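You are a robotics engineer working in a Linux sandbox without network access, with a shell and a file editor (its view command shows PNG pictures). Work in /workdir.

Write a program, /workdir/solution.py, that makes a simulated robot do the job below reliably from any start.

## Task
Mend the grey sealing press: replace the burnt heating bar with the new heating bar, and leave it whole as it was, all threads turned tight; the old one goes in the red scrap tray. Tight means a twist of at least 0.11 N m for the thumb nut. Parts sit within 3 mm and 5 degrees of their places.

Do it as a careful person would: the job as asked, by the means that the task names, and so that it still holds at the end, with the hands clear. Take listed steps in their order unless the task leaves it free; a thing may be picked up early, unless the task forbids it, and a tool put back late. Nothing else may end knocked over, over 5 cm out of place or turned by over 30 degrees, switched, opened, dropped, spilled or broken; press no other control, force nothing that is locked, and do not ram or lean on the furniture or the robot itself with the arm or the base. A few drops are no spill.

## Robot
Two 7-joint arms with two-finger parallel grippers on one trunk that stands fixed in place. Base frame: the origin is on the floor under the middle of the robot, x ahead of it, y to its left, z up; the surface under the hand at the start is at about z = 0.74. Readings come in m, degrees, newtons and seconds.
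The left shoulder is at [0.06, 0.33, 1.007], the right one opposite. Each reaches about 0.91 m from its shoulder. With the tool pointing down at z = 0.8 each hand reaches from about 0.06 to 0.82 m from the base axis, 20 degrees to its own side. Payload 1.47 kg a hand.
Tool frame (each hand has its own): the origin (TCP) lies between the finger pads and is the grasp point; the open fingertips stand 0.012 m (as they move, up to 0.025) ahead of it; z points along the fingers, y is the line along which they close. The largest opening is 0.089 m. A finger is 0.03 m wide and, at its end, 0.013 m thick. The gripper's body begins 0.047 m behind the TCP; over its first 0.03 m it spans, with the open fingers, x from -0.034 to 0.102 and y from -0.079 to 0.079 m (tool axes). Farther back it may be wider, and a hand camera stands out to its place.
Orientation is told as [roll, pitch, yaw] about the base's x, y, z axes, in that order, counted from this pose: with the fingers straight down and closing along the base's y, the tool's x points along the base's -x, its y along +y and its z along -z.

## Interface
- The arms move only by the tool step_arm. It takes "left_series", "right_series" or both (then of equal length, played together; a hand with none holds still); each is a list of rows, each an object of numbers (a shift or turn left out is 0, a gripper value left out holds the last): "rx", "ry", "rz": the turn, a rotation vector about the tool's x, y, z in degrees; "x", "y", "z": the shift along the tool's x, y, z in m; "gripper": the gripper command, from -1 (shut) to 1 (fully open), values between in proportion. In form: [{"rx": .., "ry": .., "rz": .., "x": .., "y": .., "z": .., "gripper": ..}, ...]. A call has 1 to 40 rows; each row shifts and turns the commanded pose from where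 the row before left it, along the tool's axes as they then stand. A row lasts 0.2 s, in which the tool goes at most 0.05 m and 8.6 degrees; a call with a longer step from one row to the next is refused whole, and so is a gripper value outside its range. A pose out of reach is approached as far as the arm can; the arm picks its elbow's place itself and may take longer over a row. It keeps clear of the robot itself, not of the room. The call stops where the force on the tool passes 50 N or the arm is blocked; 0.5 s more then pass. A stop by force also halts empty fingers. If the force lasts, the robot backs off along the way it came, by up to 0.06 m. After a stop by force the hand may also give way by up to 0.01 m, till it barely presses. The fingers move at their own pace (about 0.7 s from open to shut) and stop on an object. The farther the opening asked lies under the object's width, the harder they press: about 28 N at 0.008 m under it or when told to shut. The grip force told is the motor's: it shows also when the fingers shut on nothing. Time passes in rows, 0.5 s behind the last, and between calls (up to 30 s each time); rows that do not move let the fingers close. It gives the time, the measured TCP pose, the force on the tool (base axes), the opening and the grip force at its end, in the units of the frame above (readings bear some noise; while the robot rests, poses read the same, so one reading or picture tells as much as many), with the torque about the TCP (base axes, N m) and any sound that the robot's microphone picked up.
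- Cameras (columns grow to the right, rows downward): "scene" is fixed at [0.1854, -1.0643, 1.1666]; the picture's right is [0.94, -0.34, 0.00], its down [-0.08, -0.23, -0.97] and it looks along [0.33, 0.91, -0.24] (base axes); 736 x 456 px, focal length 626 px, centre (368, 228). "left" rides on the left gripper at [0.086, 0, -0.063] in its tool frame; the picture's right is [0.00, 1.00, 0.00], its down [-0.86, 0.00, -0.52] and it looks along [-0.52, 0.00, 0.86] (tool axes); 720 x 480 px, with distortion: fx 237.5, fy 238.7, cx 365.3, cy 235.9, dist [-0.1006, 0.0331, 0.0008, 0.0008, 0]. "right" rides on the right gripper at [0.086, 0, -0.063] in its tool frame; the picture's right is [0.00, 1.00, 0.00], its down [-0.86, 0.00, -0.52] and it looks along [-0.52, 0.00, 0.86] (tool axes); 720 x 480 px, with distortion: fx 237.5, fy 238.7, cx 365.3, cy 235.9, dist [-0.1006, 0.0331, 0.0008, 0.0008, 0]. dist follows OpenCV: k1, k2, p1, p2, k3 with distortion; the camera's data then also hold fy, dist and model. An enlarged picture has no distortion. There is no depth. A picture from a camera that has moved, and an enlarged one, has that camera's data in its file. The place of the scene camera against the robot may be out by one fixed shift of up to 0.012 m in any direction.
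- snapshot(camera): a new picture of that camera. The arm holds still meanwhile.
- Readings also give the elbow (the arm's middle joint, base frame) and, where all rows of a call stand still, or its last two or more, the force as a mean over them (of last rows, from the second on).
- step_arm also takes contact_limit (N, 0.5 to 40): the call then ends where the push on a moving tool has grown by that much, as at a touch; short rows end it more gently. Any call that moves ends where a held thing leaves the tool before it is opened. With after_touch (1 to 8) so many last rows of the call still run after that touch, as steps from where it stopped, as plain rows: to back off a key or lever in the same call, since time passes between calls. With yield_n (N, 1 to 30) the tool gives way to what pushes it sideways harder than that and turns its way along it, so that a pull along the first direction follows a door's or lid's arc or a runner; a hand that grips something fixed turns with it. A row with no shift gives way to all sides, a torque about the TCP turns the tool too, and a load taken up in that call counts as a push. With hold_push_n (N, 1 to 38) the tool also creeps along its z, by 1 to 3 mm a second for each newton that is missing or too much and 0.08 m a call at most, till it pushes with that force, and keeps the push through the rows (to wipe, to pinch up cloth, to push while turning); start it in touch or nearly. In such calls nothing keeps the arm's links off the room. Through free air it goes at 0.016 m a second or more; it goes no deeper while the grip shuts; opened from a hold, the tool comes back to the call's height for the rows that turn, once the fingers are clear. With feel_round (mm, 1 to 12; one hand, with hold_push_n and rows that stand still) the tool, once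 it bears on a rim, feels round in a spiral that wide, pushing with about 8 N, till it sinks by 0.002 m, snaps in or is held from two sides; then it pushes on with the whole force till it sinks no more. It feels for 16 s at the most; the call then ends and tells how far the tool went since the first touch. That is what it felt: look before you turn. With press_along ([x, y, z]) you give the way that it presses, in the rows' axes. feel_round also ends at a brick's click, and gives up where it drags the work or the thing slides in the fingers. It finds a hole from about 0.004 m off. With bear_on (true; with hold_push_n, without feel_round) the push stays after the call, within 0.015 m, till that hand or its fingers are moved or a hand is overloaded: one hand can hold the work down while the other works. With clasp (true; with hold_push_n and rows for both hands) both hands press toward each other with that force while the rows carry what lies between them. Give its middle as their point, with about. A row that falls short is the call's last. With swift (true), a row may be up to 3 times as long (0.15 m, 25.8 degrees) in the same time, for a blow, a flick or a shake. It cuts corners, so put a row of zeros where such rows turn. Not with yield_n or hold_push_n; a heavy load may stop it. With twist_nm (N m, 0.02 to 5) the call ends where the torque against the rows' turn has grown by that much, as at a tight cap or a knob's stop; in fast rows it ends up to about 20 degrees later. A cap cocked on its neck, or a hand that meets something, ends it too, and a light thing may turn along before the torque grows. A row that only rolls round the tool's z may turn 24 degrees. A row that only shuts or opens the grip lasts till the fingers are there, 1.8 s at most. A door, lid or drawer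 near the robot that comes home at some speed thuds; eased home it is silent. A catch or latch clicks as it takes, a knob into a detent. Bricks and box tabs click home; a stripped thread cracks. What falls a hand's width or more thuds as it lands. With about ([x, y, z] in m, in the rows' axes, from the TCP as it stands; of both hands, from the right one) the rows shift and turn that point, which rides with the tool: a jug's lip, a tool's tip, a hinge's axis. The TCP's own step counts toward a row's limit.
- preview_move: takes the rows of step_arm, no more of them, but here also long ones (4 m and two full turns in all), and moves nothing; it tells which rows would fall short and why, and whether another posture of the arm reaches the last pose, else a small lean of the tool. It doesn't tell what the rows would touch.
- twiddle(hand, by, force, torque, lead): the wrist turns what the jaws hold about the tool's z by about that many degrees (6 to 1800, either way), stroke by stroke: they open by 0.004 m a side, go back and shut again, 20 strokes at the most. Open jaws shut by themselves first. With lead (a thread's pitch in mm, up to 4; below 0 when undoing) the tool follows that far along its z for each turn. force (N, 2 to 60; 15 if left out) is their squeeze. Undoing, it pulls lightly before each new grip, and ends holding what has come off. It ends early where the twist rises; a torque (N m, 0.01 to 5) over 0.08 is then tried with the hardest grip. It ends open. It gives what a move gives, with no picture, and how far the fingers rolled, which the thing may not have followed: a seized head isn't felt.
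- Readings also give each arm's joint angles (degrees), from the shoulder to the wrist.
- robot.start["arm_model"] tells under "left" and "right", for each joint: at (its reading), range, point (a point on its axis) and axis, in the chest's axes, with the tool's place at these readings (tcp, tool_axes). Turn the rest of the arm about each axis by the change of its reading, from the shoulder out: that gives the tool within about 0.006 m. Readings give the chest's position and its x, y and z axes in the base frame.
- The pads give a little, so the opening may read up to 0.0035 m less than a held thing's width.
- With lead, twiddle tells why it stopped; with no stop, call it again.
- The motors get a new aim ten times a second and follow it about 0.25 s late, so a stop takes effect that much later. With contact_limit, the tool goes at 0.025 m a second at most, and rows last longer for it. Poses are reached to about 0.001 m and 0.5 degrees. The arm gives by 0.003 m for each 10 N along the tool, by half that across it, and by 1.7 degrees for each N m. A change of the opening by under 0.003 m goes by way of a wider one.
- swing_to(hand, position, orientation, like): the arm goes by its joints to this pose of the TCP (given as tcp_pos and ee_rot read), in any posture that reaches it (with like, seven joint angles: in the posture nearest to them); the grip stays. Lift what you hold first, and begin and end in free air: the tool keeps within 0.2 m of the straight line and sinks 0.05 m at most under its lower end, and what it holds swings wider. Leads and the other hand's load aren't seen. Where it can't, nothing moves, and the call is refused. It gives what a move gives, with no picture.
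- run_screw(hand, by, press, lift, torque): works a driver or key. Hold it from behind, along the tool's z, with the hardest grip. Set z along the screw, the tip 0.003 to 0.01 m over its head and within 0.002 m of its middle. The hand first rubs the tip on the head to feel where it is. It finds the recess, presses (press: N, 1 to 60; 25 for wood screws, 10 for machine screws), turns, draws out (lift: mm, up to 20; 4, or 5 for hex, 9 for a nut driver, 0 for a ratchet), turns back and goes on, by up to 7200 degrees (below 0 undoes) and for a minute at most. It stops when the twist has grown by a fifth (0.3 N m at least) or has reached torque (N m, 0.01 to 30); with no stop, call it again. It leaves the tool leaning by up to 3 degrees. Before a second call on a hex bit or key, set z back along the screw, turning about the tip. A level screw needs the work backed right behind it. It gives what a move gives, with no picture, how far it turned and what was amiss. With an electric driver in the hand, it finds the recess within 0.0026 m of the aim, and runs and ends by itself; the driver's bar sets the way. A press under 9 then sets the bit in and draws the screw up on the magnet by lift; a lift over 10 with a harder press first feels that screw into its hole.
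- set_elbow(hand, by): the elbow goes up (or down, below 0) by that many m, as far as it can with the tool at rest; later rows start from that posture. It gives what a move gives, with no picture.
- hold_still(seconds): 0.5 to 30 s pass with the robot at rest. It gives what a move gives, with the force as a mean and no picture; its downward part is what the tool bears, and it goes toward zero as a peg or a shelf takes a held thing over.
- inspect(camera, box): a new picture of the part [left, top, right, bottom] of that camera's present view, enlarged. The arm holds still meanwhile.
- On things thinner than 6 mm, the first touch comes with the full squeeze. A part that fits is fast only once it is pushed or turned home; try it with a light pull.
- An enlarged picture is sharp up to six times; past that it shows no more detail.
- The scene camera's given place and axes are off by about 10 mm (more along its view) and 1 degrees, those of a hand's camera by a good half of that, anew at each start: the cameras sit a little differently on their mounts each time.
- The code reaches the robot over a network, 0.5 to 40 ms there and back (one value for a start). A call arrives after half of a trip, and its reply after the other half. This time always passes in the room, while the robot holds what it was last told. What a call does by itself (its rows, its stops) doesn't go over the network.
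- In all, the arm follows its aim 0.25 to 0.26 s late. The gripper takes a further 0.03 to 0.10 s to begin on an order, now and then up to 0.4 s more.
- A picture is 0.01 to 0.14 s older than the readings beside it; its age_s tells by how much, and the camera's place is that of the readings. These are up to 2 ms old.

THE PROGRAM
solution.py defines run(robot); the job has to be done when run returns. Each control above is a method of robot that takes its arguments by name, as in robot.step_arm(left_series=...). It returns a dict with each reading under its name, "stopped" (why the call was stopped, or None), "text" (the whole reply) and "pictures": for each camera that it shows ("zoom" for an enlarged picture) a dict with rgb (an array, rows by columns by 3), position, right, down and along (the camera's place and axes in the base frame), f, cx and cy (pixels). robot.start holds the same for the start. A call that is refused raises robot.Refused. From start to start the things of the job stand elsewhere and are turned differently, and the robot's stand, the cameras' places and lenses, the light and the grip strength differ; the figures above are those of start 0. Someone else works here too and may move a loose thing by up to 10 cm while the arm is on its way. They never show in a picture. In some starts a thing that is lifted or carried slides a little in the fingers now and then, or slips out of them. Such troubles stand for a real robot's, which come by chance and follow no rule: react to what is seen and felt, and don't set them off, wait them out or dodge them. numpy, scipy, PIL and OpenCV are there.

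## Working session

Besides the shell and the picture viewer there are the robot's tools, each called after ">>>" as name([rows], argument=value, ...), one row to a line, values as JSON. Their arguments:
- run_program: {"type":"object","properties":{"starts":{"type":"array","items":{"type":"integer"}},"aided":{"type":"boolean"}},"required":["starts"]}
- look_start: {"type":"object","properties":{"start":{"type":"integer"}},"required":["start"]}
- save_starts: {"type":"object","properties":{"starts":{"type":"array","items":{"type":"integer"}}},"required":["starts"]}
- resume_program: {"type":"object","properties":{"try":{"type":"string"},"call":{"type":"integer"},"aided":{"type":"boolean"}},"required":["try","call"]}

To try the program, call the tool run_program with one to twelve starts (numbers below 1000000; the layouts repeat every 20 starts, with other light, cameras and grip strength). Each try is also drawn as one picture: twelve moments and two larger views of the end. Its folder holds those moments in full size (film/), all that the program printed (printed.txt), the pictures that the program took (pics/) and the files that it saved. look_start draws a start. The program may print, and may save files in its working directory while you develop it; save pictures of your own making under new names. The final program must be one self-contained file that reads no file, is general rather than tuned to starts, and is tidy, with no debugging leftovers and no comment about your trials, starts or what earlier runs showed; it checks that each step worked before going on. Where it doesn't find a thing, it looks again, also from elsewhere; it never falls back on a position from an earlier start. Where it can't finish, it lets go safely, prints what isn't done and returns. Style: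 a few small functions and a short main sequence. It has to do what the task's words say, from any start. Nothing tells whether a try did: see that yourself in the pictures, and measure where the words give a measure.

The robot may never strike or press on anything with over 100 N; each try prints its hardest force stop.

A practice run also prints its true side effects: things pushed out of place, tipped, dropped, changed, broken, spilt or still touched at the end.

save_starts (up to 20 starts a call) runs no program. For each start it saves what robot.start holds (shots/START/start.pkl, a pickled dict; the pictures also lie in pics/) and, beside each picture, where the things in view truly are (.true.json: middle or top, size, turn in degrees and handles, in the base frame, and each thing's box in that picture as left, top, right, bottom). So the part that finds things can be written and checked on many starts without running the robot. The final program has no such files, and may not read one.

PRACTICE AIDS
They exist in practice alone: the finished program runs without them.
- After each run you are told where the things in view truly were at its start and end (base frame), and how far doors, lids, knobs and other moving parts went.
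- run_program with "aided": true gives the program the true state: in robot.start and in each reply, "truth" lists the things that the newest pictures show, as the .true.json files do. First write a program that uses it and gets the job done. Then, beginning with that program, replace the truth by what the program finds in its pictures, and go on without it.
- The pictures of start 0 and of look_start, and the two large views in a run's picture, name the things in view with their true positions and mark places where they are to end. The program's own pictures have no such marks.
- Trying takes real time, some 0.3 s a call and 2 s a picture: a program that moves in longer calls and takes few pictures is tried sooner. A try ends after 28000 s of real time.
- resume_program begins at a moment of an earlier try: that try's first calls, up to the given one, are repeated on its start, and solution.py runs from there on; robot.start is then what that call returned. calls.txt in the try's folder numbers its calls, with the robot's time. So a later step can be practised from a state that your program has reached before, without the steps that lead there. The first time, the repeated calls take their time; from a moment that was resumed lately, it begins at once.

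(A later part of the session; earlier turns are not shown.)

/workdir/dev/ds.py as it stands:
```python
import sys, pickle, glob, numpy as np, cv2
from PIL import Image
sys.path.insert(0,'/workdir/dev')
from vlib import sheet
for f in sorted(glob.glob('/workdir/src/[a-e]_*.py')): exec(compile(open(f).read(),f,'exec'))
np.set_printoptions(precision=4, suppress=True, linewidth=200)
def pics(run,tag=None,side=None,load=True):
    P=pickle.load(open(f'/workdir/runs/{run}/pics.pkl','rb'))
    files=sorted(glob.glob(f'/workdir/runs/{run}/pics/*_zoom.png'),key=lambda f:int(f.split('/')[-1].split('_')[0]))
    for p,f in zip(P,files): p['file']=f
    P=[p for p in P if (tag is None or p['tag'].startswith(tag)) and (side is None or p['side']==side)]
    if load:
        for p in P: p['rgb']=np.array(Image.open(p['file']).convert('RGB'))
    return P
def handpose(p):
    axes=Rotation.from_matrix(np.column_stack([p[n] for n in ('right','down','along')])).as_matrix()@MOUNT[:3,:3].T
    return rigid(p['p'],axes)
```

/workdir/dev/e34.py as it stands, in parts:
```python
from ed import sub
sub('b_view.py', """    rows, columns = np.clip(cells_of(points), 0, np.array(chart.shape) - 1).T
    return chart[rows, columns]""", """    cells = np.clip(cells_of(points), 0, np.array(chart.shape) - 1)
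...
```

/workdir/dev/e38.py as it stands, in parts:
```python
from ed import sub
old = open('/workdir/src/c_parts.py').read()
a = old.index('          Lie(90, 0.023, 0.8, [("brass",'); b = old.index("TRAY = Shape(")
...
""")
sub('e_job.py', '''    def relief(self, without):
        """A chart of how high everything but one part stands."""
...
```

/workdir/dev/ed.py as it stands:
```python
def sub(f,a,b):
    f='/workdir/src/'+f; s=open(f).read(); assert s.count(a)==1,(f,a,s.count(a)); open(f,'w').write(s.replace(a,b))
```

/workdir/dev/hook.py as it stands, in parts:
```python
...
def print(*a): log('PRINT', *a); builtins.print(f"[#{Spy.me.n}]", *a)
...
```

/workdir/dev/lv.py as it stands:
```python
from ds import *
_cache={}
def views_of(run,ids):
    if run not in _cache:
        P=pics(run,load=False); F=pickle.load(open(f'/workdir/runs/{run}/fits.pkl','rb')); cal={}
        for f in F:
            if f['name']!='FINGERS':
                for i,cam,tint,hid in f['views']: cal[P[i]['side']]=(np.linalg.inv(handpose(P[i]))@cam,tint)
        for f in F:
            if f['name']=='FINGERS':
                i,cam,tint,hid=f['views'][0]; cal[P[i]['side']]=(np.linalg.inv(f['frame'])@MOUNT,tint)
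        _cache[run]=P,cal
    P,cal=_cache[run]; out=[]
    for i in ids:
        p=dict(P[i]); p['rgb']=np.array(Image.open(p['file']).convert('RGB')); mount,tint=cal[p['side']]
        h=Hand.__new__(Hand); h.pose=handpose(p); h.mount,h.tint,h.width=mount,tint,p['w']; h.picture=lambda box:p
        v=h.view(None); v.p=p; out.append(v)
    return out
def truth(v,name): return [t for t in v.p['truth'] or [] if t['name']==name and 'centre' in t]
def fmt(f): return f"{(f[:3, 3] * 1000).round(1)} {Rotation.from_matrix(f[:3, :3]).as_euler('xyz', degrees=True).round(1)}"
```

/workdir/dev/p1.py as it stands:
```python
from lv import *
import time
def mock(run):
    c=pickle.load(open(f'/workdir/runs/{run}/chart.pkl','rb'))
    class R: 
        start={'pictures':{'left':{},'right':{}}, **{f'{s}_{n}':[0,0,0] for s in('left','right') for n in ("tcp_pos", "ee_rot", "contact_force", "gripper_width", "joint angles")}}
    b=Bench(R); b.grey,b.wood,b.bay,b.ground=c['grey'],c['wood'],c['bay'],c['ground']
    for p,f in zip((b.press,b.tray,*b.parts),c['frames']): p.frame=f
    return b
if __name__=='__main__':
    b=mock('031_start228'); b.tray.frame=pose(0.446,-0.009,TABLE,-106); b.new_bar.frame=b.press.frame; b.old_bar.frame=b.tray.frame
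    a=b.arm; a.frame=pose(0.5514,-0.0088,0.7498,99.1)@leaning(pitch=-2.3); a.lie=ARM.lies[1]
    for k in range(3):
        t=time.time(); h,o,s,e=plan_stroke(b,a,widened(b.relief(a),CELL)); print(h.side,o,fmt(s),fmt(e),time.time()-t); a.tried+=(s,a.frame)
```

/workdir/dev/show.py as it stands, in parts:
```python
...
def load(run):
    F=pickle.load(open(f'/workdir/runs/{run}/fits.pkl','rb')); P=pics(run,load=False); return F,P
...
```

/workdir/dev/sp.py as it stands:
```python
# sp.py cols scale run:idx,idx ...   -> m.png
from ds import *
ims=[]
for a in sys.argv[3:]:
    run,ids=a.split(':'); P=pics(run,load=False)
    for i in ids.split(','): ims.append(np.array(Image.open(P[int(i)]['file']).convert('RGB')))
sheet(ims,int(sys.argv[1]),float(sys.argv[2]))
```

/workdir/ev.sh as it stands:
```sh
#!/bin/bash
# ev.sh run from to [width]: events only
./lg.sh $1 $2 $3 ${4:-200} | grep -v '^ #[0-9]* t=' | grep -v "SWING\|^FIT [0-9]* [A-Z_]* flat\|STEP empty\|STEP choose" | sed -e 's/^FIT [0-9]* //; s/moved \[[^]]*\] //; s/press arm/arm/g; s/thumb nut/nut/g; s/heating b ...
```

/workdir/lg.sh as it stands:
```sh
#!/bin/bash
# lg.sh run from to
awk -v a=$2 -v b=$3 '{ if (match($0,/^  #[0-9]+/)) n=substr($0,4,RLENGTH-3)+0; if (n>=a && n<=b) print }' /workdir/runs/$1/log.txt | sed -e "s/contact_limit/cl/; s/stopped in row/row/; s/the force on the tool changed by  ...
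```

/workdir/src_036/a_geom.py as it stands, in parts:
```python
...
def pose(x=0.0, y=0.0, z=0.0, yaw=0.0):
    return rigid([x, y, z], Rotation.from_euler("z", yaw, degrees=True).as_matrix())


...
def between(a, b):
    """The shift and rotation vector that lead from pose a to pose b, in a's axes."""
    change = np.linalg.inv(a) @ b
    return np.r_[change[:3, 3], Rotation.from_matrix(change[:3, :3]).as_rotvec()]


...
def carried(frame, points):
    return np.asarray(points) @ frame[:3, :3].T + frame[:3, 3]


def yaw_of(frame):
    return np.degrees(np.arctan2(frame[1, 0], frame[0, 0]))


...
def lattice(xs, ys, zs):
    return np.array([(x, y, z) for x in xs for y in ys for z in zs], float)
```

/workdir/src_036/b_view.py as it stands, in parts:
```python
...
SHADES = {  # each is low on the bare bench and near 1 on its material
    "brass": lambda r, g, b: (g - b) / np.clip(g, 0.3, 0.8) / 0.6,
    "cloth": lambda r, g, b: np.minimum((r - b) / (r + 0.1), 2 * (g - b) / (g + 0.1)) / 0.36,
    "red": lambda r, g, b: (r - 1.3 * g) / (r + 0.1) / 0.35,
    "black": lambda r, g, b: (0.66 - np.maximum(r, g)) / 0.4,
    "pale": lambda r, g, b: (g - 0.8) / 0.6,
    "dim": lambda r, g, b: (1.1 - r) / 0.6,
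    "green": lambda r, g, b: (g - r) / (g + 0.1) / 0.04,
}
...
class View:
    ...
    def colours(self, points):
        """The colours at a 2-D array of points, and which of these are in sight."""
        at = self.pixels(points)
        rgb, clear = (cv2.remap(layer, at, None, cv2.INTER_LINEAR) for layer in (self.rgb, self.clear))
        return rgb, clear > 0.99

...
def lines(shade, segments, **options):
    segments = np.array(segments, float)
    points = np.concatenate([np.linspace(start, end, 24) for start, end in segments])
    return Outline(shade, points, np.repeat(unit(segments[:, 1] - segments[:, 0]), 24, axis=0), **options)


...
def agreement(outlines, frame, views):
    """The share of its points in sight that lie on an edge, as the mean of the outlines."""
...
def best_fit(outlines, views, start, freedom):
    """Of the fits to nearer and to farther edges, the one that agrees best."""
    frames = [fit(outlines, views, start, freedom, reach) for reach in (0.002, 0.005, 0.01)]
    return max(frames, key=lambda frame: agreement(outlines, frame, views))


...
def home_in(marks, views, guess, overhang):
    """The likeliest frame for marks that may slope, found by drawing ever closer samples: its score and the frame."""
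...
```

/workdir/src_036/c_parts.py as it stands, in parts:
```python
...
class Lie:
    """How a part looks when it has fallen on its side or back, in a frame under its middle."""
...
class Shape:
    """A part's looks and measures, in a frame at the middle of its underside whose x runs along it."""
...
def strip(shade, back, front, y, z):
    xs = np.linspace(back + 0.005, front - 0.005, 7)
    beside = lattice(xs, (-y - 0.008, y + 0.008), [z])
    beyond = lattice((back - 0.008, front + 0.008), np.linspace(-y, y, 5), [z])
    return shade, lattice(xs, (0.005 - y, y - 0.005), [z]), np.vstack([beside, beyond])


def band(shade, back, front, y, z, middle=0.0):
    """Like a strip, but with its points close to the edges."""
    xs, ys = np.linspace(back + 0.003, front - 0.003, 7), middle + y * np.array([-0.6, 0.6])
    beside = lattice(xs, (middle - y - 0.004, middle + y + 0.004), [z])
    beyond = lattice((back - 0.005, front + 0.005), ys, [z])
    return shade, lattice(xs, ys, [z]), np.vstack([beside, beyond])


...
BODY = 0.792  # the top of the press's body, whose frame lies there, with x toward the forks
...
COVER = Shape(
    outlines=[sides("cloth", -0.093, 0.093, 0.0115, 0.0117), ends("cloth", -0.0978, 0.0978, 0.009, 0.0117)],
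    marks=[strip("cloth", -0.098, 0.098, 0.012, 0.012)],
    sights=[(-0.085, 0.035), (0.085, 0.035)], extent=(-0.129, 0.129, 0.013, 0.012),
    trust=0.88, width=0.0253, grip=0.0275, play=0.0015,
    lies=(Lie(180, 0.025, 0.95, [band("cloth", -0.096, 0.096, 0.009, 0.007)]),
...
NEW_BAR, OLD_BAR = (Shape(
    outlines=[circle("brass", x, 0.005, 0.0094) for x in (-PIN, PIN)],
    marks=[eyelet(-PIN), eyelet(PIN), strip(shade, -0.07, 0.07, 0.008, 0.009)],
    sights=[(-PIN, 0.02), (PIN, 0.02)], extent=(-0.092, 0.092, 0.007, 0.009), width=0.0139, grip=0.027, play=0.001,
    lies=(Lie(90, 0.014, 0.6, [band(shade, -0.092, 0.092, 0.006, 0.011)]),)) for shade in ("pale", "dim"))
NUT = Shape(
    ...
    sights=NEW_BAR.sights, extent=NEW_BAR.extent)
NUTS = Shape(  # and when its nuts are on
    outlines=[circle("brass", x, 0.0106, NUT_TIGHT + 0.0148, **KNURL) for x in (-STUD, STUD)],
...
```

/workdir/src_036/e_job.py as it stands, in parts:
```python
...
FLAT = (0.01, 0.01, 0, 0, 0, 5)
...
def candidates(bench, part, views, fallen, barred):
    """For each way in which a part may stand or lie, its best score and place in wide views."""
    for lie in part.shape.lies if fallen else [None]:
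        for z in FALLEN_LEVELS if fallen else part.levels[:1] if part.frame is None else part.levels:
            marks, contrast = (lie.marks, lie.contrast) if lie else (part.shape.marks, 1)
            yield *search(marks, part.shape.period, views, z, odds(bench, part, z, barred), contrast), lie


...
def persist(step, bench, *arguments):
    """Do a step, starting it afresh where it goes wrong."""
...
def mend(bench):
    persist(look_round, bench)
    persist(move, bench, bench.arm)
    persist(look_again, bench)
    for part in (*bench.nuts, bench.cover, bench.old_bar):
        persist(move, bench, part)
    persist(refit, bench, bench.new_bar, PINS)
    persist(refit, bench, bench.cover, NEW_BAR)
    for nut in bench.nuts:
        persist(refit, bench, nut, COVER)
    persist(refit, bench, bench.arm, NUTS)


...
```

```bash
cd /workdir/dev; python sp.py 3 0.66 036_start297:68,69,70,71,72,73,74,75,76; cd ..; ./ev.sh 036_start283 300 520 230 | grep -v "^[A-Z_]* loose" | head -70
```

```text
SEARCH cover [40, 41] 0.98 None [504 -72 740] 119 | 0.26 None [518 -72 792] 92
STEP move #314 t=466.0 ['burnt bar [619.4 -61. 792.] [91.8]']
STEP pick #340 t=491.3 ['right', 'burnt bar [619.2 -60.3 792.] [91.8]', '[619.2 -60.3 819.] [-88.2]']
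STEP put #349 t=503.1 ['right', '[441.9 -161.7 744.] [120.7]']
PRINT INJECTED DROP after row 2
PRINT the burnt bar slipped out of the right hand; trying again
STEP move #355 t=509.8 ['burnt bar [603.4 -69.1 830.1] [0.2 0.2 94.6]']
SEARCH burnt bar [62, 63] 0.22 None [602 -64 792] 92 | 0.10 None [582 -182 740] 123 | 0.10 None [578 -178 744] 119
SEARCH burnt bar [62, 63] 0.10 None [582 -182 740] 123 | 0.10 None [578 -178 744] 119 | 0.09 None [562 -188 792] 114
SEARCH burnt bar [62, 63] 0.58 90 [668 16 770] 92 | 0.55 90 [680 10 752] 92 | 0.55 90 [656 -60 792] 92
STEP peer #381 t=545.4 ['left', 'burnt bar [603.4 -69.1 830.1] [0.2 0.2 94.6]', '[668. 16. 770.] [93.]']
HOME OLD_BAR/90 0.44 [688.1 -7.4 741.8] [91.5] [68, 69, 70]
HOME OLD_BAR/90 0.44 [688. -5.2 743.] [-0. 1.6 -88.3] [68, 69, 70]
PEER [668. 16. 770.] [93.] None [([0.607, -0.063, 0.799], -87.0, 90)]
SEARCH burnt bar [62, 63] 0.55 90 [656 -60 792] 92 | 0.55 90 [682 -48 752] 92 | 0.55 90 [670 -58 770] 92
STEP peer #391 t=559.7 ['right', 'burnt bar [603.4 -69.1 830.1] [0.2 0.2 94.6]', '[656. -60. 792.] [93.]']
HOME OLD_BAR/90 0.34 [663.9 -37.6 798.1] [0. 4.6 92.4] [71, 72, 73]
HOME OLD_BAR/90 0.35 [663.9 -37.9 801.5] [0. 1.1 -88.] [71, 72, 73]
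PEER [656. -60. 792.] [93.] None [([0.607, -0.063, 0.799], -87.0, 90)]
SEARCH burnt bar [62, 63] 0.22 None [602 -64 792] 92 | 0.10 None [582 -182 740] 123 | 0.10 None [578 -178 744] 119
STEP peer #401 t=575.0 ['right', 'burnt bar [603.4 -69.1 830.1] [0.2 0.2 94.6]', '[602. -64. 792.] [93.]']
HOME OLD_BAR/90 0.26 [614.4 -36.2 794.3] [0. 6.2 90.1] [74, 75, 76]
HOME OLD_BAR/90 0.28 [612.8 -35.8 799.4] [0. -8.8 -91.9] [74, 75, 76]
PEER [602. -64. 792.] [93.] None [([0.607, -0.063, 0.799], -87.0, 90)]
SEARCH burnt bar [62, 63] 0.10 None [582 -182 740] 123 | 0.10 None [578 -178 744] 119 | 0.09 None [562 -188 792] 114
SEARCH burnt bar [77, 78] 0.11 None [626 -60 792] 18 | 0.10 None [560 -136 740] 126 | 0.09 None [560 -136 744] 126
SEARCH burnt bar [77, 78] 0.53 90 [530 -14 792] 117 | 0.51 90 [248 -124 752] 89 | 0.42 90 [656 6 804] 144
STEP peer #416 t=603.3 ['right', 'burnt bar [603.4 -69.1 830.1] [0.2 0.2 94.6]', '[530. -14. 792.] [117.]']
HOME OLD_BAR/90 0.23 [493.8 -9.9 749.5] [0. -2.2 116.] [79, 80, 81]
HOME OLD_BAR/90 0.16 [521.9 2.2 869.8] [0. -18.6 -48.3] [79, 80, 81]
PEER [530. -14. 792.] [117.] None [([0.607, -0.063, 0.799], -87.0, 90)]
SEARCH burnt bar [77, 78] 0.51 90 [248 -124 752] 89 | 0.43 90 [544 -42 792] 117 | 0.42 90 [656 6 804] 144
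STEP peer #426 t=624.7 ['right', 'burnt bar [603.4 -69.1 830.1] [0.2 0.2 94.6]', '[248. -124. 752.] [90.]']
HOME OLD_BAR/90 0.27 [282.7 -95.2 750.] [0. -1.4 99.3] [82, 83, 84]
HOME OLD_BAR/90 0.26 [282.7 -94.9 750.4] [0. 1.7 -80.7] [82, 83, 84]
PEER [248. -124. 752.] [90.] None []
SEARCH burnt bar [77, 78] 0.11 None [626 -60 792] 18 | 0.10 None [560 -136 740] 126 | 0.09 None [560 -136 744] 126
SEARCH burnt bar [85, 86] 0.31 None [600 -62 792] 92 | 0.10 None [578 -178 744] 119 | 0.10 None [580 -178 740] 119
SEARCH burnt bar [85, 86] 0.10 None [578 -178 744] 119 | 0.10 None [580 -178 740] 119 | 0.10 None [598 -130 792] 87
SEARCH burnt bar [85, 86] 0.60 90 [704 -122 804] 114 | 0.58 90 [710 -170 792] 96 | 0.58 90 [292 -86 752] 89
STEP peer #450 t=654.9 ['right', 'burnt bar [603.4 -69.1 830.1] [0.2 0.2 94.6]', '[704. -122. 804.] [114.]']
HOME OLD_BAR/90 0.47 [722.6 -150.3 811.7] [0. -12.2 99.6] [91, 92, 93]
HOME OLD_BAR/90 0.49 [721.1 -148.4 814.7] [0. 13.1 -80.1] [91, 92, 93]
PEER [721.1 -148.4 814.7] [0. 13.1 -80.1] 90 [([0.607, -0.063, 0.799], -87.0, 90)]
STEP peer #475 t=676.8 ['right', 'burnt bar lie 90 [721.1 -148.4 814.7] [0. 13.1 -80.1]', '[721.1 -148.4 814.7] [0. 13.1 -80.1]']
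HOME OLD_BAR/90 0.57 [722.3 -107.5 809.3] [-0. -0.2 -88.7] [102, 103, 104]
HOME OLD_BAR/90 0.55 [722.1 -111.5 811.9] [0. -2.2 92.2] [102, 103, 104]
PEER [722.3 -107.5 809.3] [-0. -0.2 -88.7] 90 [([0.607, -0.063, 0.799], -87.0, 90)]
STEP pick #492 t=690.1 ['right', 'burnt bar lie 90 [722.3 -107.5 809.3] [-0. -0.2 -88.7]', '[722.3 -107.4 836.3] [-0. -0.2 -88.7]']
PRINT the fingers met something on their way; trying again
STEP move #501 t=701.2 ['burnt bar lie 90 [722.3 -107.5 809.3] [-0. -0.2 -88.7]']
STEP peer #501 t=701.2 ['right', 'burnt bar lie 90 [722.3 -107.5 809.3] [-0. -0.2 -88.7]', '[722.3 -107.5 809.3] [-0. -0.2 -88.7]']
HOME OLD_BAR/90 0.53 [736.6 -164.7 824.6] [0. 38.9 -79.3] [109, 110, 111]
HOME OLD_BAR/90 0.51 [736.2 -165.1 824.] [-0. -38.7 100.1] [109, 110, 111]
PEER [736.6 -164.7 824.6] [0. 38.9 -79.3] 90 [([0.607, -0.063, 0.799], -87.0, 90)]
```

View /workdir/m.png

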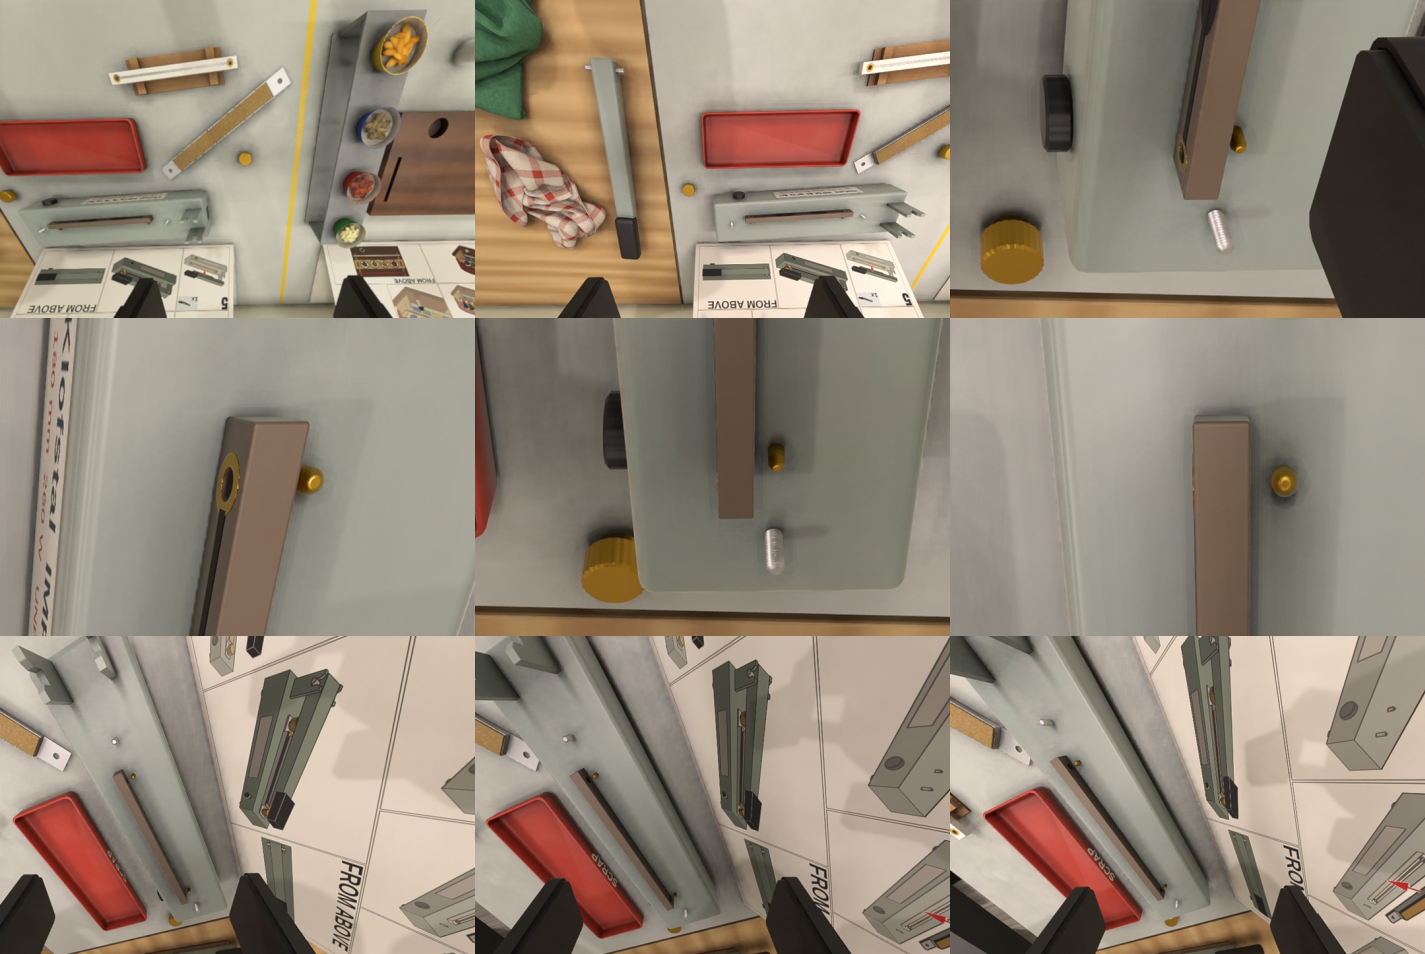

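```bash
cd /workdir/dev; cat > b1.py <<'E'
from lv import *
import os
for run in sorted(os.listdir('/workdir/runs')):
    if run[:3] not in ('036','028','031'): continue
    try: P=pics(run,load=False)
    except Exception: continue
    got={}
    for i,p in enumerate(P):
        if 'file' not in p or not p['truth'] or i<12: continue
        t=[t for t in p['truth'] if t['name']=='burnt heating bar' and 'centre' in t]
        if not t: continue
        t=t[0]; wide=p['box']==[120,0,600,320]
        key=(wide,round(t['tilt']/45),round(t['centre'][2],2))
        if got.get(key,0)>=2: continue
        if abs(t['centre'][2]-0.796)<0.0015 and t['tilt']<5: continue
        v=views_of(run,[i])[0]
        f=pose(*t['centre'],t['yaw']); top=0.007 if 60<t['tilt']<120 else 0.0045
        pts=carried(f,lattice(np.linspace(-0.07,0.07,15),(-0.003,0.003) if top==0.007 or t['tilt']>100 else (-0.005,0.005),[top]))[None]
        rgb,seen=v.colours(pts)
        if seen.sum()<10: continue
        off=carried(f,lattice(np.linspace(-0.07,0.07,15),(-0.015,0.015),[top]))[None]; o,s2=v.colours(off)
        got[key]=got.get(key,0)+1
        r,g,b=np.median(rgb[seen],axis=0); R,G,B=np.median(o[s2],axis=0)
        print(run,i,'W' if wide else 'c',t['centre'],t['tilt'],'rgb %.2f %.2f %.2f  rg %.2f gb %.2f | off %.2f %.2f %.2f rg %.2f'%(r,g,b,(r-g)/(r+.1),(g-b)/(g+.1),R,G,B,(R-G)/(R+.1)))
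E
python b1.py
```

```text
031_start226 80 c [0.483, -0.09, 0.748] 0 rgb 0.75 0.64 0.58  rg 0.13 gb 0.08 | off 1.06 0.59 0.57 rg 0.41
031_start226 82 c [0.483, -0.09, 0.748] 0 rgb 0.74 0.65 0.59  rg 0.11 gb 0.08 | off 1.04 0.52 0.50 rg 0.45
031_start226 156 W [0.483, -0.09, 0.748] 0 rgb 0.65 0.54 0.48  rg 0.14 gb 0.09 | off 0.85 0.40 0.37 rg 0.48
031_start226 157 W [0.483, -0.09, 0.748] 0 rgb 0.80 0.68 0.63  rg 0.13 gb 0.06 | off 1.01 0.48 0.47 rg 0.48
031_start228 118 c [0.453, -0.01, 0.748] 0 rgb 0.68 0.58 0.53  rg 0.13 gb 0.08 | off 0.99 0.50 0.49 rg 0.44
031_start228 120 c [0.453, -0.01, 0.748] 0 rgb 0.71 0.61 0.55  rg 0.13 gb 0.09 | off 0.98 0.45 0.43 rg 0.49
031_start228 138 W [0.453, -0.01, 0.748] 0 rgb 0.60 0.51 0.47  rg 0.12 gb 0.07 | off 0.82 0.37 0.35 rg 0.49
031_start228 139 W [0.453, -0.01, 0.748] 0 rgb 0.69 0.59 0.55  rg 0.12 gb 0.05 | off 0.89 0.40 0.38 rg 0.49
031_start229 70 c [0.465, -0.042, 0.748] 0 rgb 0.68 0.59 0.53  rg 0.12 gb 0.08 | off 0.97 0.52 0.50 rg 0.43
031_start229 72 c [0.465, -0.042, 0.748] 0 rgb 0.66 0.57 0.52  rg 0.12 gb 0.08 | off 0.90 0.44 0.42 rg 0.46
031_start229 90 W [0.465, -0.042, 0.748] 0 rgb 0.65 0.55 0.50  rg 0.13 gb 0.08 | off 0.80 0.37 0.36 rg 0.48
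031_start229 91 W [0.465, -0.042, 0.748] 0 rgb 0.65 0.56 0.51  rg 0.12 gb 0.08 | off 0.79 0.35 0.33 rg 0.49
031_start240 62 c [0.568, -0.23, 0.748] 0 rgb 0.58 0.49 0.44  rg 0.13 gb 0.08 | off 0.76 0.31 0.29 rg 0.52
031_start240 64 c [0.568, -0.23, 0.748] 0 rgb 0.55 0.47 0.43  rg 0.12 gb 0.08 | off 0.74 0.31 0.28 rg 0.51
031_start240 82 W [0.568, -0.23, 0.748] 0 rgb 0.61 0.42 0.38  rg 0.27 gb 0.08 | off 0.31 0.15 0.12 rg 0.39
031_start240 83 W [0.568, -0.23, 0.748] 0 rgb 0.61 0.51 0.48  rg 0.14 gb 0.05 | off 0.75 0.34 0.32 rg 0.48
031_start241 52 c [0.496, -0.172, 0.748] 0 rgb 0.59 0.51 0.45  rg 0.12 gb 0.09 | off 0.79 0.31 0.28 rg 0.53
031_start241 54 c [0.496, -0.172, 0.748] 0 rgb 0.60 0.52 0.47  rg 0.12 gb 0.08 | off 0.82 0.33 0.30 rg 0.53
031_start241 102 W [0.496, -0.172, 0.748] 0 rgb 0.63 0.41 0.39  rg 0.29 gb 0.06 | off 0.57 0.25 0.23 rg 0.47
031_start241 103 W [0.496, -0.172, 0.748] 0 rgb 0.67 0.58 0.55  rg 0.12 gb 0.05 | off 0.81 0.40 0.39 rg 0.45
031_start247 94 c [0.415, -0.106, 0.748] 0 rgb 0.63 0.54 0.48  rg 0.12 gb 0.09 | off 0.85 0.42 0.40 rg 0.45
031_start247 96 c [0.415, -0.106, 0.748] 0 rgb 0.53 0.46 0.40  rg 0.12 gb 0.10 | off 0.74 0.33 0.30 rg 0.49
036_start281 81 c [0.495, -0.16, 0.748] 0 rgb 0.67 0.59 0.54  rg 0.11 gb 0.06 | off 0.78 0.37 0.36 rg 0.46
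036_start281 84 W [0.495, -0.16, 0.748] 0 rgb 0.61 0.50 0.45  rg 0.17 gb 0.08 | off 0.63 0.27 0.25 rg 0.49
036_start281 85 W [0.495, -0.16, 0.748] 0 rgb 0.64 0.56 0.52  rg 0.12 gb 0.05 | off 0.76 0.42 0.41 rg 0.39
036_start281 86 c [0.495, -0.16, 0.748] 0 rgb 0.65 0.56 0.50  rg 0.13 gb 0.08 | off 0.84 0.36 0.33 rg 0.51
036_start283 62 W [0.607, -0.063, 0.799] 90 rgb 0.69 0.60 0.54  rg 0.11 gb 0.08 | off 0.75 0.78 0.78 rg -0.04
036_start283 63 W [0.607, -0.063, 0.799] 90 rgb 0.67 0.60 0.55  rg 0.09 gb 0.07 | off 0.73 0.76 0.76 rg -0.03
036_start283 64 c [0.607, -0.063, 0.799] 90 rgb 0.60 0.51 0.45  rg 0.13 gb 0.10 | off 0.72 0.74 0.73 rg -0.03
036_start283 66 c [0.607, -0.063, 0.799] 90 rgb 0.51 0.44 0.39  rg 0.12 gb 0.10 | off 0.58 0.59 0.57 rg -0.02
036_start284 154 c [0.435, -0.154, 0.748] 0 rgb 0.60 0.52 0.47  rg 0.12 gb 0.09 | off 0.85 0.44 0.43 rg 0.43
036_start284 156 c [0.435, -0.154, 0.748] 0 rgb 0.61 0.53 0.48  rg 0.11 gb 0.08 | off 0.85 0.40 0.39 rg 0.47
036_start284 174 W [0.435, -0.154, 0.748] 0 rgb 0.58 0.44 0.40  rg 0.20 gb 0.07 | off 0.71 0.30 0.28 rg 0.50
036_start284 175 W [0.435, -0.154, 0.748] 0 rgb 0.67 0.57 0.54  rg 0.12 gb 0.05 | off 0.81 0.40 0.38 rg 0.45
036_start288 66 W [0.437, 0.004, 0.748] 0 rgb 0.77 0.66 0.60  rg 0.12 gb 0.09 | off 0.96 0.43 0.40 rg 0.50
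036_start288 67 W [0.437, 0.004, 0.748] 0 rgb 0.75 0.64 0.58  rg 0.13 gb 0.08 | off 0.95 0.41 0.37 rg 0.52
036_start288 69 c [0.437, 0.004, 0.748] 0 rgb 0.77 0.66 0.59  rg 0.13 gb 0.09 | off 1.06 0.49 0.45 rg 0.50
036_start288 71 c [0.437, 0.004, 0.748] 0 rgb 0.73 0.63 0.57  rg 0.12 gb 0.08 | off 0.99 0.45 0.42 rg 0.49
036_start290 70 c [0.398, -0.107, 0.748] 0 rgb 0.59 0.51 0.47  rg 0.11 gb 0.07 | off 0.80 0.44 0.43 rg 0.41
036_start290 72 c [0.398, -0.107, 0.748] 0 rgb 0.59 0.52 0.48  rg 0.10 gb 0.06 | off 0.79 0.42 0.41 rg 0.41
036_start290 90 W [0.398, -0.107, 0.748] 0 rgb 0.72 0.62 0.56  rg 0.12 gb 0.08 | off 0.81 0.37 0.35 rg 0.49
036_start290 91 W [0.398, -0.107, 0.748] 0 rgb 0.68 0.59 0.56  rg 0.11 gb 0.05 | off 0.78 0.37 0.36 rg 0.47
036_start296 66 W [0.397, -0.149, 0.748] 0 rgb 0.63 0.48 0.43  rg 0.20 gb 0.08 | off 0.73 0.32 0.30 rg 0.50
036_start296 67 W [0.397, -0.149, 0.748] 0 rgb 0.63 0.55 0.52  rg 0.11 gb 0.05 | off 0.71 0.32 0.30 rg 0.48
036_start296 68 c [0.397, -0.149, 0.748] 0 rgb 0.62 0.53 0.48  rg 0.12 gb 0.08 | off 0.80 0.45 0.44 rg 0.39
036_start296 70 c [0.397, -0.149, 0.748] 0 rgb 0.61 0.53 0.49  rg 0.11 gb 0.07 | off 0.78 0.38 0.37 rg 0.45
036_start297 68 W [0.613, -0.056, 0.799] 90 rgb 0.61 0.53 0.48  rg 0.11 gb 0.09 | off 0.69 0.72 0.72 rg -0.03
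036_start297 69 W [0.613, -0.056, 0.799] 90 rgb 0.79 0.70 0.65  rg 0.10 gb 0.06 | off 0.84 0.88 0.88 rg -0.04
036_start297 70 c [0.613, -0.056, 0.799] 90 rgb 0.62 0.53 0.46  rg 0.13 gb 0.11 | off 0.74 0.78 0.76 rg -0.04
036_start297 72 c [0.613, -0.056, 0.799] 90 rgb 0.51 0.44 0.39  rg 0.12 gb 0.09 | off 0.58 0.61 0.59 rg -0.04
036_start299 81 c [0.523, -0.048, 0.757] 0 rgb 0.71 0.62 0.57  rg 0.11 gb 0.07 | off 0.85 0.87 0.87 rg -0.01
036_start299 83 c [0.523, -0.048, 0.757] 0 rgb 0.83 0.74 0.69  rg 0.10 gb 0.06 | off 0.93 0.94 0.96 rg -0.01
036_start299 84 W [0.523, -0.048, 0.757] 0 rgb 0.57 0.50 0.46  rg 0.10 gb 0.07 | off 0.65 0.65 0.66 rg 0.00
036_start299 85 W [0.523, -0.048, 0.757] 0 rgb 0.57 0.50 0.46  rg 0.11 gb 0.06 | off 0.65 0.65 0.65 rg -0.00
036_start299 98 c [0.404, -0.126, 0.748] 0 rgb 0.65 0.57 0.52  rg 0.11 gb 0.07 | off 0.93 0.50 0.49 rg 0.42
036_start299 100 c [0.404, -0.126, 0.748] 0 rgb 0.59 0.52 0.48  rg 0.10 gb 0.07 | off 0.83 0.40 0.38 rg 0.46
036_start299 118 W [0.404, -0.126, 0.748] 0 rgb 0.56 0.45 0.42  rg 0.17 gb 0.07 | off 0.74 0.33 0.32 rg 0.49
036_start299 119 W [0.404, -0.126, 0.748] 0 rgb 0.70 0.62 0.58  rg 0.10 gb 0.05 | off 0.83 0.41 0.39 rg 0.45
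```

```bash
cd /workdir/dev; cat ed.py; cat > b2.py <<'E'
from p1 import *
import os
SHADES['brown']=lambda r,g,b: np.minimum(1.4-np.hypot((r-g)/(r+0.1)-0.12,(g-b)/(g+0.1)-0.08)/0.08,(1.2-r)/0.25)
for run,ids,near in (('036_start283',[62,63],(0.603,-0.069)),('036_start283',[77,78],(0.603,-0.069)),('036_start297',[68,69],(0.62,-0.054)),('036_start299',[84,85],(0.52,-0.05)),('036_start281',[84,85],(0.5,-0.16)),('036_start296',[66,67],(0.4,-0.15)),('036_start288',[66,67],(0.44,0.0)),('031_start240',[82,83],(0.57,-0.2)),('031_start241',[102,103],(0.5,-0.17))):
    views=views_of(run,ids); b=mock(run); p=b.old_bar; p.frame=pose(*near,0.83,90)
    print(run,[(t['centre'],t['yaw'],t['tilt']) for t in truth(views[0],'burnt heating bar')])
    for shade in ('dim','brown'):
        OLD_BAR.marks[2]=strip(shade,-0.07,0.07,0.008,0.009); OLD_BAR.lies[0].marks[0]=band(shade,-0.092,0.092,0.006,0.011)
        for fallen in (False,True):
            barred=[]; out=[]
            for k in range(2):
                s,f,l=max(candidates(b,p,views,fallen,barred),key=lambda c:c[0]); barred.append(f); out.append('%.2f %s %d'%(s,(f[:3,3]*1000).round(),yaw_of(f)))
            print('   ',shade,'fallen' if fallen else 'upright',out)
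E
time python b2.py
```

```text
def sub(f,a,b):
    f='/workdir/src/'+f; s=open(f).read(); assert s.count(a)==1,(f,a,s.count(a)); open(f,'w').write(s.replace(a,b))
036_start283 [([0.607, -0.063, 0.799], -87.0, 90)]
    dim upright ['0.23 [602. -64. 792.] 92', '0.18 [518. -62. 744.] 114']
    dim fallen ['0.59 [668.  16. 770.] 92', '0.55 [656. -60. 792.] 92']
    brown upright ['0.24 [602. -64. 792.] 92', '0.11 [504. -14. 744.] 102']
    brown fallen ['1.56 [606. -62. 792.] 92', '1.20 [608. -92. 792.] 92']
036_start283 [([0.607, -0.063, 0.799], -87.0, 90)]
    dim upright ['0.22 [520. -64. 740.] 114', '0.11 [568. -80. 792.] 119']
    dim fallen ['0.53 [530. -14. 792.] 117', '0.51 [ 248. -124.  752.] 89']
    brown upright ['0.12 [ 540. -124.  740.] 177', '0.11 [556. -78. 744.] 144']
    brown fallen ['1.12 [606. -62. 792.] 92', '0.97 [606. -42. 792.] 92']
036_start297 [([0.613, -0.056, 0.799], -87.0, 90)]
    dim upright ['0.19 [608. -56. 792.] 92', '0.07 [ 586. -114.  792.] 72']
    dim fallen ['0.57 [708. -24. 804.] 69', '0.50 [ 682. -106.  770.] 89']
    brown upright ['0.20 [610. -56. 792.] 92', '0.04 [ 608. -132.  792.] 89']
    brown fallen ['1.54 [612. -56. 792.] 92', '1.25 [612. -36. 792.] 92']
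036_start299 [([0.523, -0.048, 0.757], -85.0, 0)]
    dim upright ['0.24 [524. -50. 744.] 92', '0.14 [504. -18. 792.] 99']
    dim fallen ['0.42 [ 468. -554.  752.] 0', '0.37 [ 498. -554.  752.] 0']
    brown upright ['0.38 [524. -50. 744.] 96', '0.21 [504. -18. 792.] 102']
    brown fallen ['1.16 [522. -50. 752.] 92', '1.04 [522. -30. 752.] 92']
036_start281 [([0.495, -0.16, 0.748], -20.0, 0)]
    dim upright ['0.32 [ 496. -156.  744.] 159', '0.15 [ 478. -194.  744.] 36']
    dim fallen ['0.51 [ 416. -282.  752.] 0', '0.51 [ 500. -216.  770.] 162']
    brown upright ['0.57 [ 496. -160.  744.] 159', '0.14 [ 516. -136.  740.] 135']
    brown fallen ['1.21 [ 510. -166.  740.] 159', '1.11 [ 482. -156.  740.] 159']
036_start296 [([0.397, -0.149, 0.748], -89.0, 0)]
    dim upright ['0.34 [ 396. -150.  744.] 92', '0.11 [ 460. -270.  744.] 89']
    dim fallen ['0.67 [ 346. -190.  770.] 89', '0.61 [ 338. -186.  740.] 89']
    brown upright ['0.68 [ 396. -148.  744.] 89', '0.14 [ 372. -142.  744.] 69']
    brown fallen ['1.26 [ 396. -150.  740.] 89', '1.14 [ 400. -130.  770.] 92']
036_start288 [([0.437, 0.004, 0.748], -98.0, 0)]
    dim upright ['0.51 [436.   6. 744.] 81', '0.28 [482. 100. 740.] 117']
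    dim fallen ['0.60 [ 330. -106.  752.] 89', '0.60 [396. -18. 752.] 81']
    brown upright ['0.59 [436.   6. 744.] 84', '0.13 [458.  -8. 744.] 135']
    brown fallen ['1.17 [436.  -6. 740.] 84', '1.10 [440.  22. 740.] 81']
031_start240 [([0.568, -0.23, 0.748], -2.0, 0)]
    dim upright ['0.27 [ 568. -226.  740.] 177', '0.11 [ 534. -286.  744.] 126']
    dim fallen ['0.47 [ 592. -330.  752.] 0', '0.46 [320. 142. 752.] 89']
    brown upright ['0.56 [ 568. -228.  744.] 177', '0.09 [ 594. -272.  744.] 81']
    brown fallen ['1.24 [ 570. -228.  740.] 177', '1.05 [ 550. -228.  740.] 177']
031_start241 [([0.496, -0.172, 0.748], -18.0, 0)]
    dim upright ['0.34 [ 496. -172.  740.] 165', '0.16 [ 422. -226.  744.] 96']
    dim fallen ['0.54 [ 404. -286.  740.] 0', '0.53 [ 520. -280.  770.] 0']
    brown upright ['0.63 [ 498. -172.  740.] 162', '0.11 [ 530. -228.  740.] 72']
    brown fallen ['1.18 [ 510. -176.  740.] 162', '1.15 [ 482. -166.  740.] 162']
real	3m1.452s
user	3m3.376s
sys	0m1.350s
```

```bash
cd /workdir/dev; python - <<'E'
from ed import sub
sub('b_view.py','''    "dim": lambda r, g, b: (1.1 - r) / 0.6,
''','''    "brown": lambda r, g, b: np.minimum(1.4 - np.hypot((r - g) / (r + 0.1) - 0.12, (g - b) / (g + 0.1) - 0.08) / 0.08,
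                                        (1.2 - r) / 0.25),
''')
sub('c_parts.py','''    lies=(Lie(90, 0.014, 0.6, [band(shade, -0.092, 0.092, 0.006, 0.011)]),)) for shade in ("pale", "dim"))''',
'''    lies=(Lie(90, 0.014, contrast, [band(shade, -0.092, 0.092, 0.006, 0.011)]),))
    for shade, contrast in (("pale", 0.6), ("brown", 0.8)))''')
sub('c_parts.py','''NUTS = Shape(  # and when its nuts are on''','''CLOTH = Shape(  # when its cover is on, one end of which a nut may hide
    outlines=[COVER.outlines[0], lines("cloth", [[(0.0978, -0.009, 0.0117), (0.0978, 0.009, 0.0117)]])],
    marks=COVER.marks, sights=COVER.sights, extent=COVER.extent, play=COVER.play)
NUTS = Shape(  # and when its nuts are on''')
sub('e_job.py','persist(refit, bench, nut, COVER)','persist(refit, bench, nut, CLOTH)')
E
cat > b3.py <<'E'
from p1 import *
import os
for run,ids,g in (('036_start283',[74,75,76],pose(0.606,-0.062,0.792,92)),('036_start283',[68,69,70],pose(0.668,0.016,0.77,92)),('036_start297',[74,75,76],pose(0.708,-0.024,0.804,69)),('036_start297',[74,75,76],pose(0.612,-0.056,0.792,92))):
    views=views_of(run,ids)
    s,f=home_in(OLD_BAR.lies[0].marks,views,g,0.085); print(run,'%.2f'%s,fmt(f))
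# landmark check with one nut on
for run in sorted(os.listdir('/workdir/runs')):
    if run[:3] not in ('028','031','036'): continue
    F=pickle.load(open(f'/workdir/runs/{run}/fits.pkl','rb')); seen=set(); out=[]
    for k,f in enumerate(F):
        ids=tuple(v[0] for v in f['views'])
        if f['name']=='COVER' and f['freedom']==FLAT and abs(f['frame'][2,3]-BODY)<1e-4 and F[k-1]['name']=='NUT' and len(out)<3:
            views=views_of(run,ids); fr=best_fit(CLOTH.outlines,views,f['start'],FLAT)
            out.append('%s %s'%([round(float(agreement([o],fr,views)),2) for o in CLOTH.outlines],(between(f['frame'],fr)[:2]*1000).round(1)))
    print(run,out)
E
time python b3.py
```

```text
036_start283 1.00 [606.5 -61.5 794.2] [ 0.  -0.2 92.5]
036_start283 0.16 [687.8  -7.7 747.2] [-0.  -4.5 92. ]
036_start297 0.08 [727.5 -63.  802.2] [ 0.   5.8 79.5]
036_start297 0.98 [611.9 -56.8 790.7] [-0.   0.6 93.5]Traceback (most recent call last):
  File "/workdir/dev/b3.py", line 13, in <module>
    views=views_of(run,ids); fr=best_fit(CLOTH.outlines,views,f['start'],FLAT)
  File "/workdir/dev/lv.py", line 15, in views_of
    p=dict(P[i]); p['rgb']=np.array(Image.open(p['file']).convert('RGB')); mount,tint=cal[p['side']]
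                                               ~^^^^^^^^
KeyError: 'file'

real	0m4.099s
user	0m3.896s
sys	0m0.411s
```

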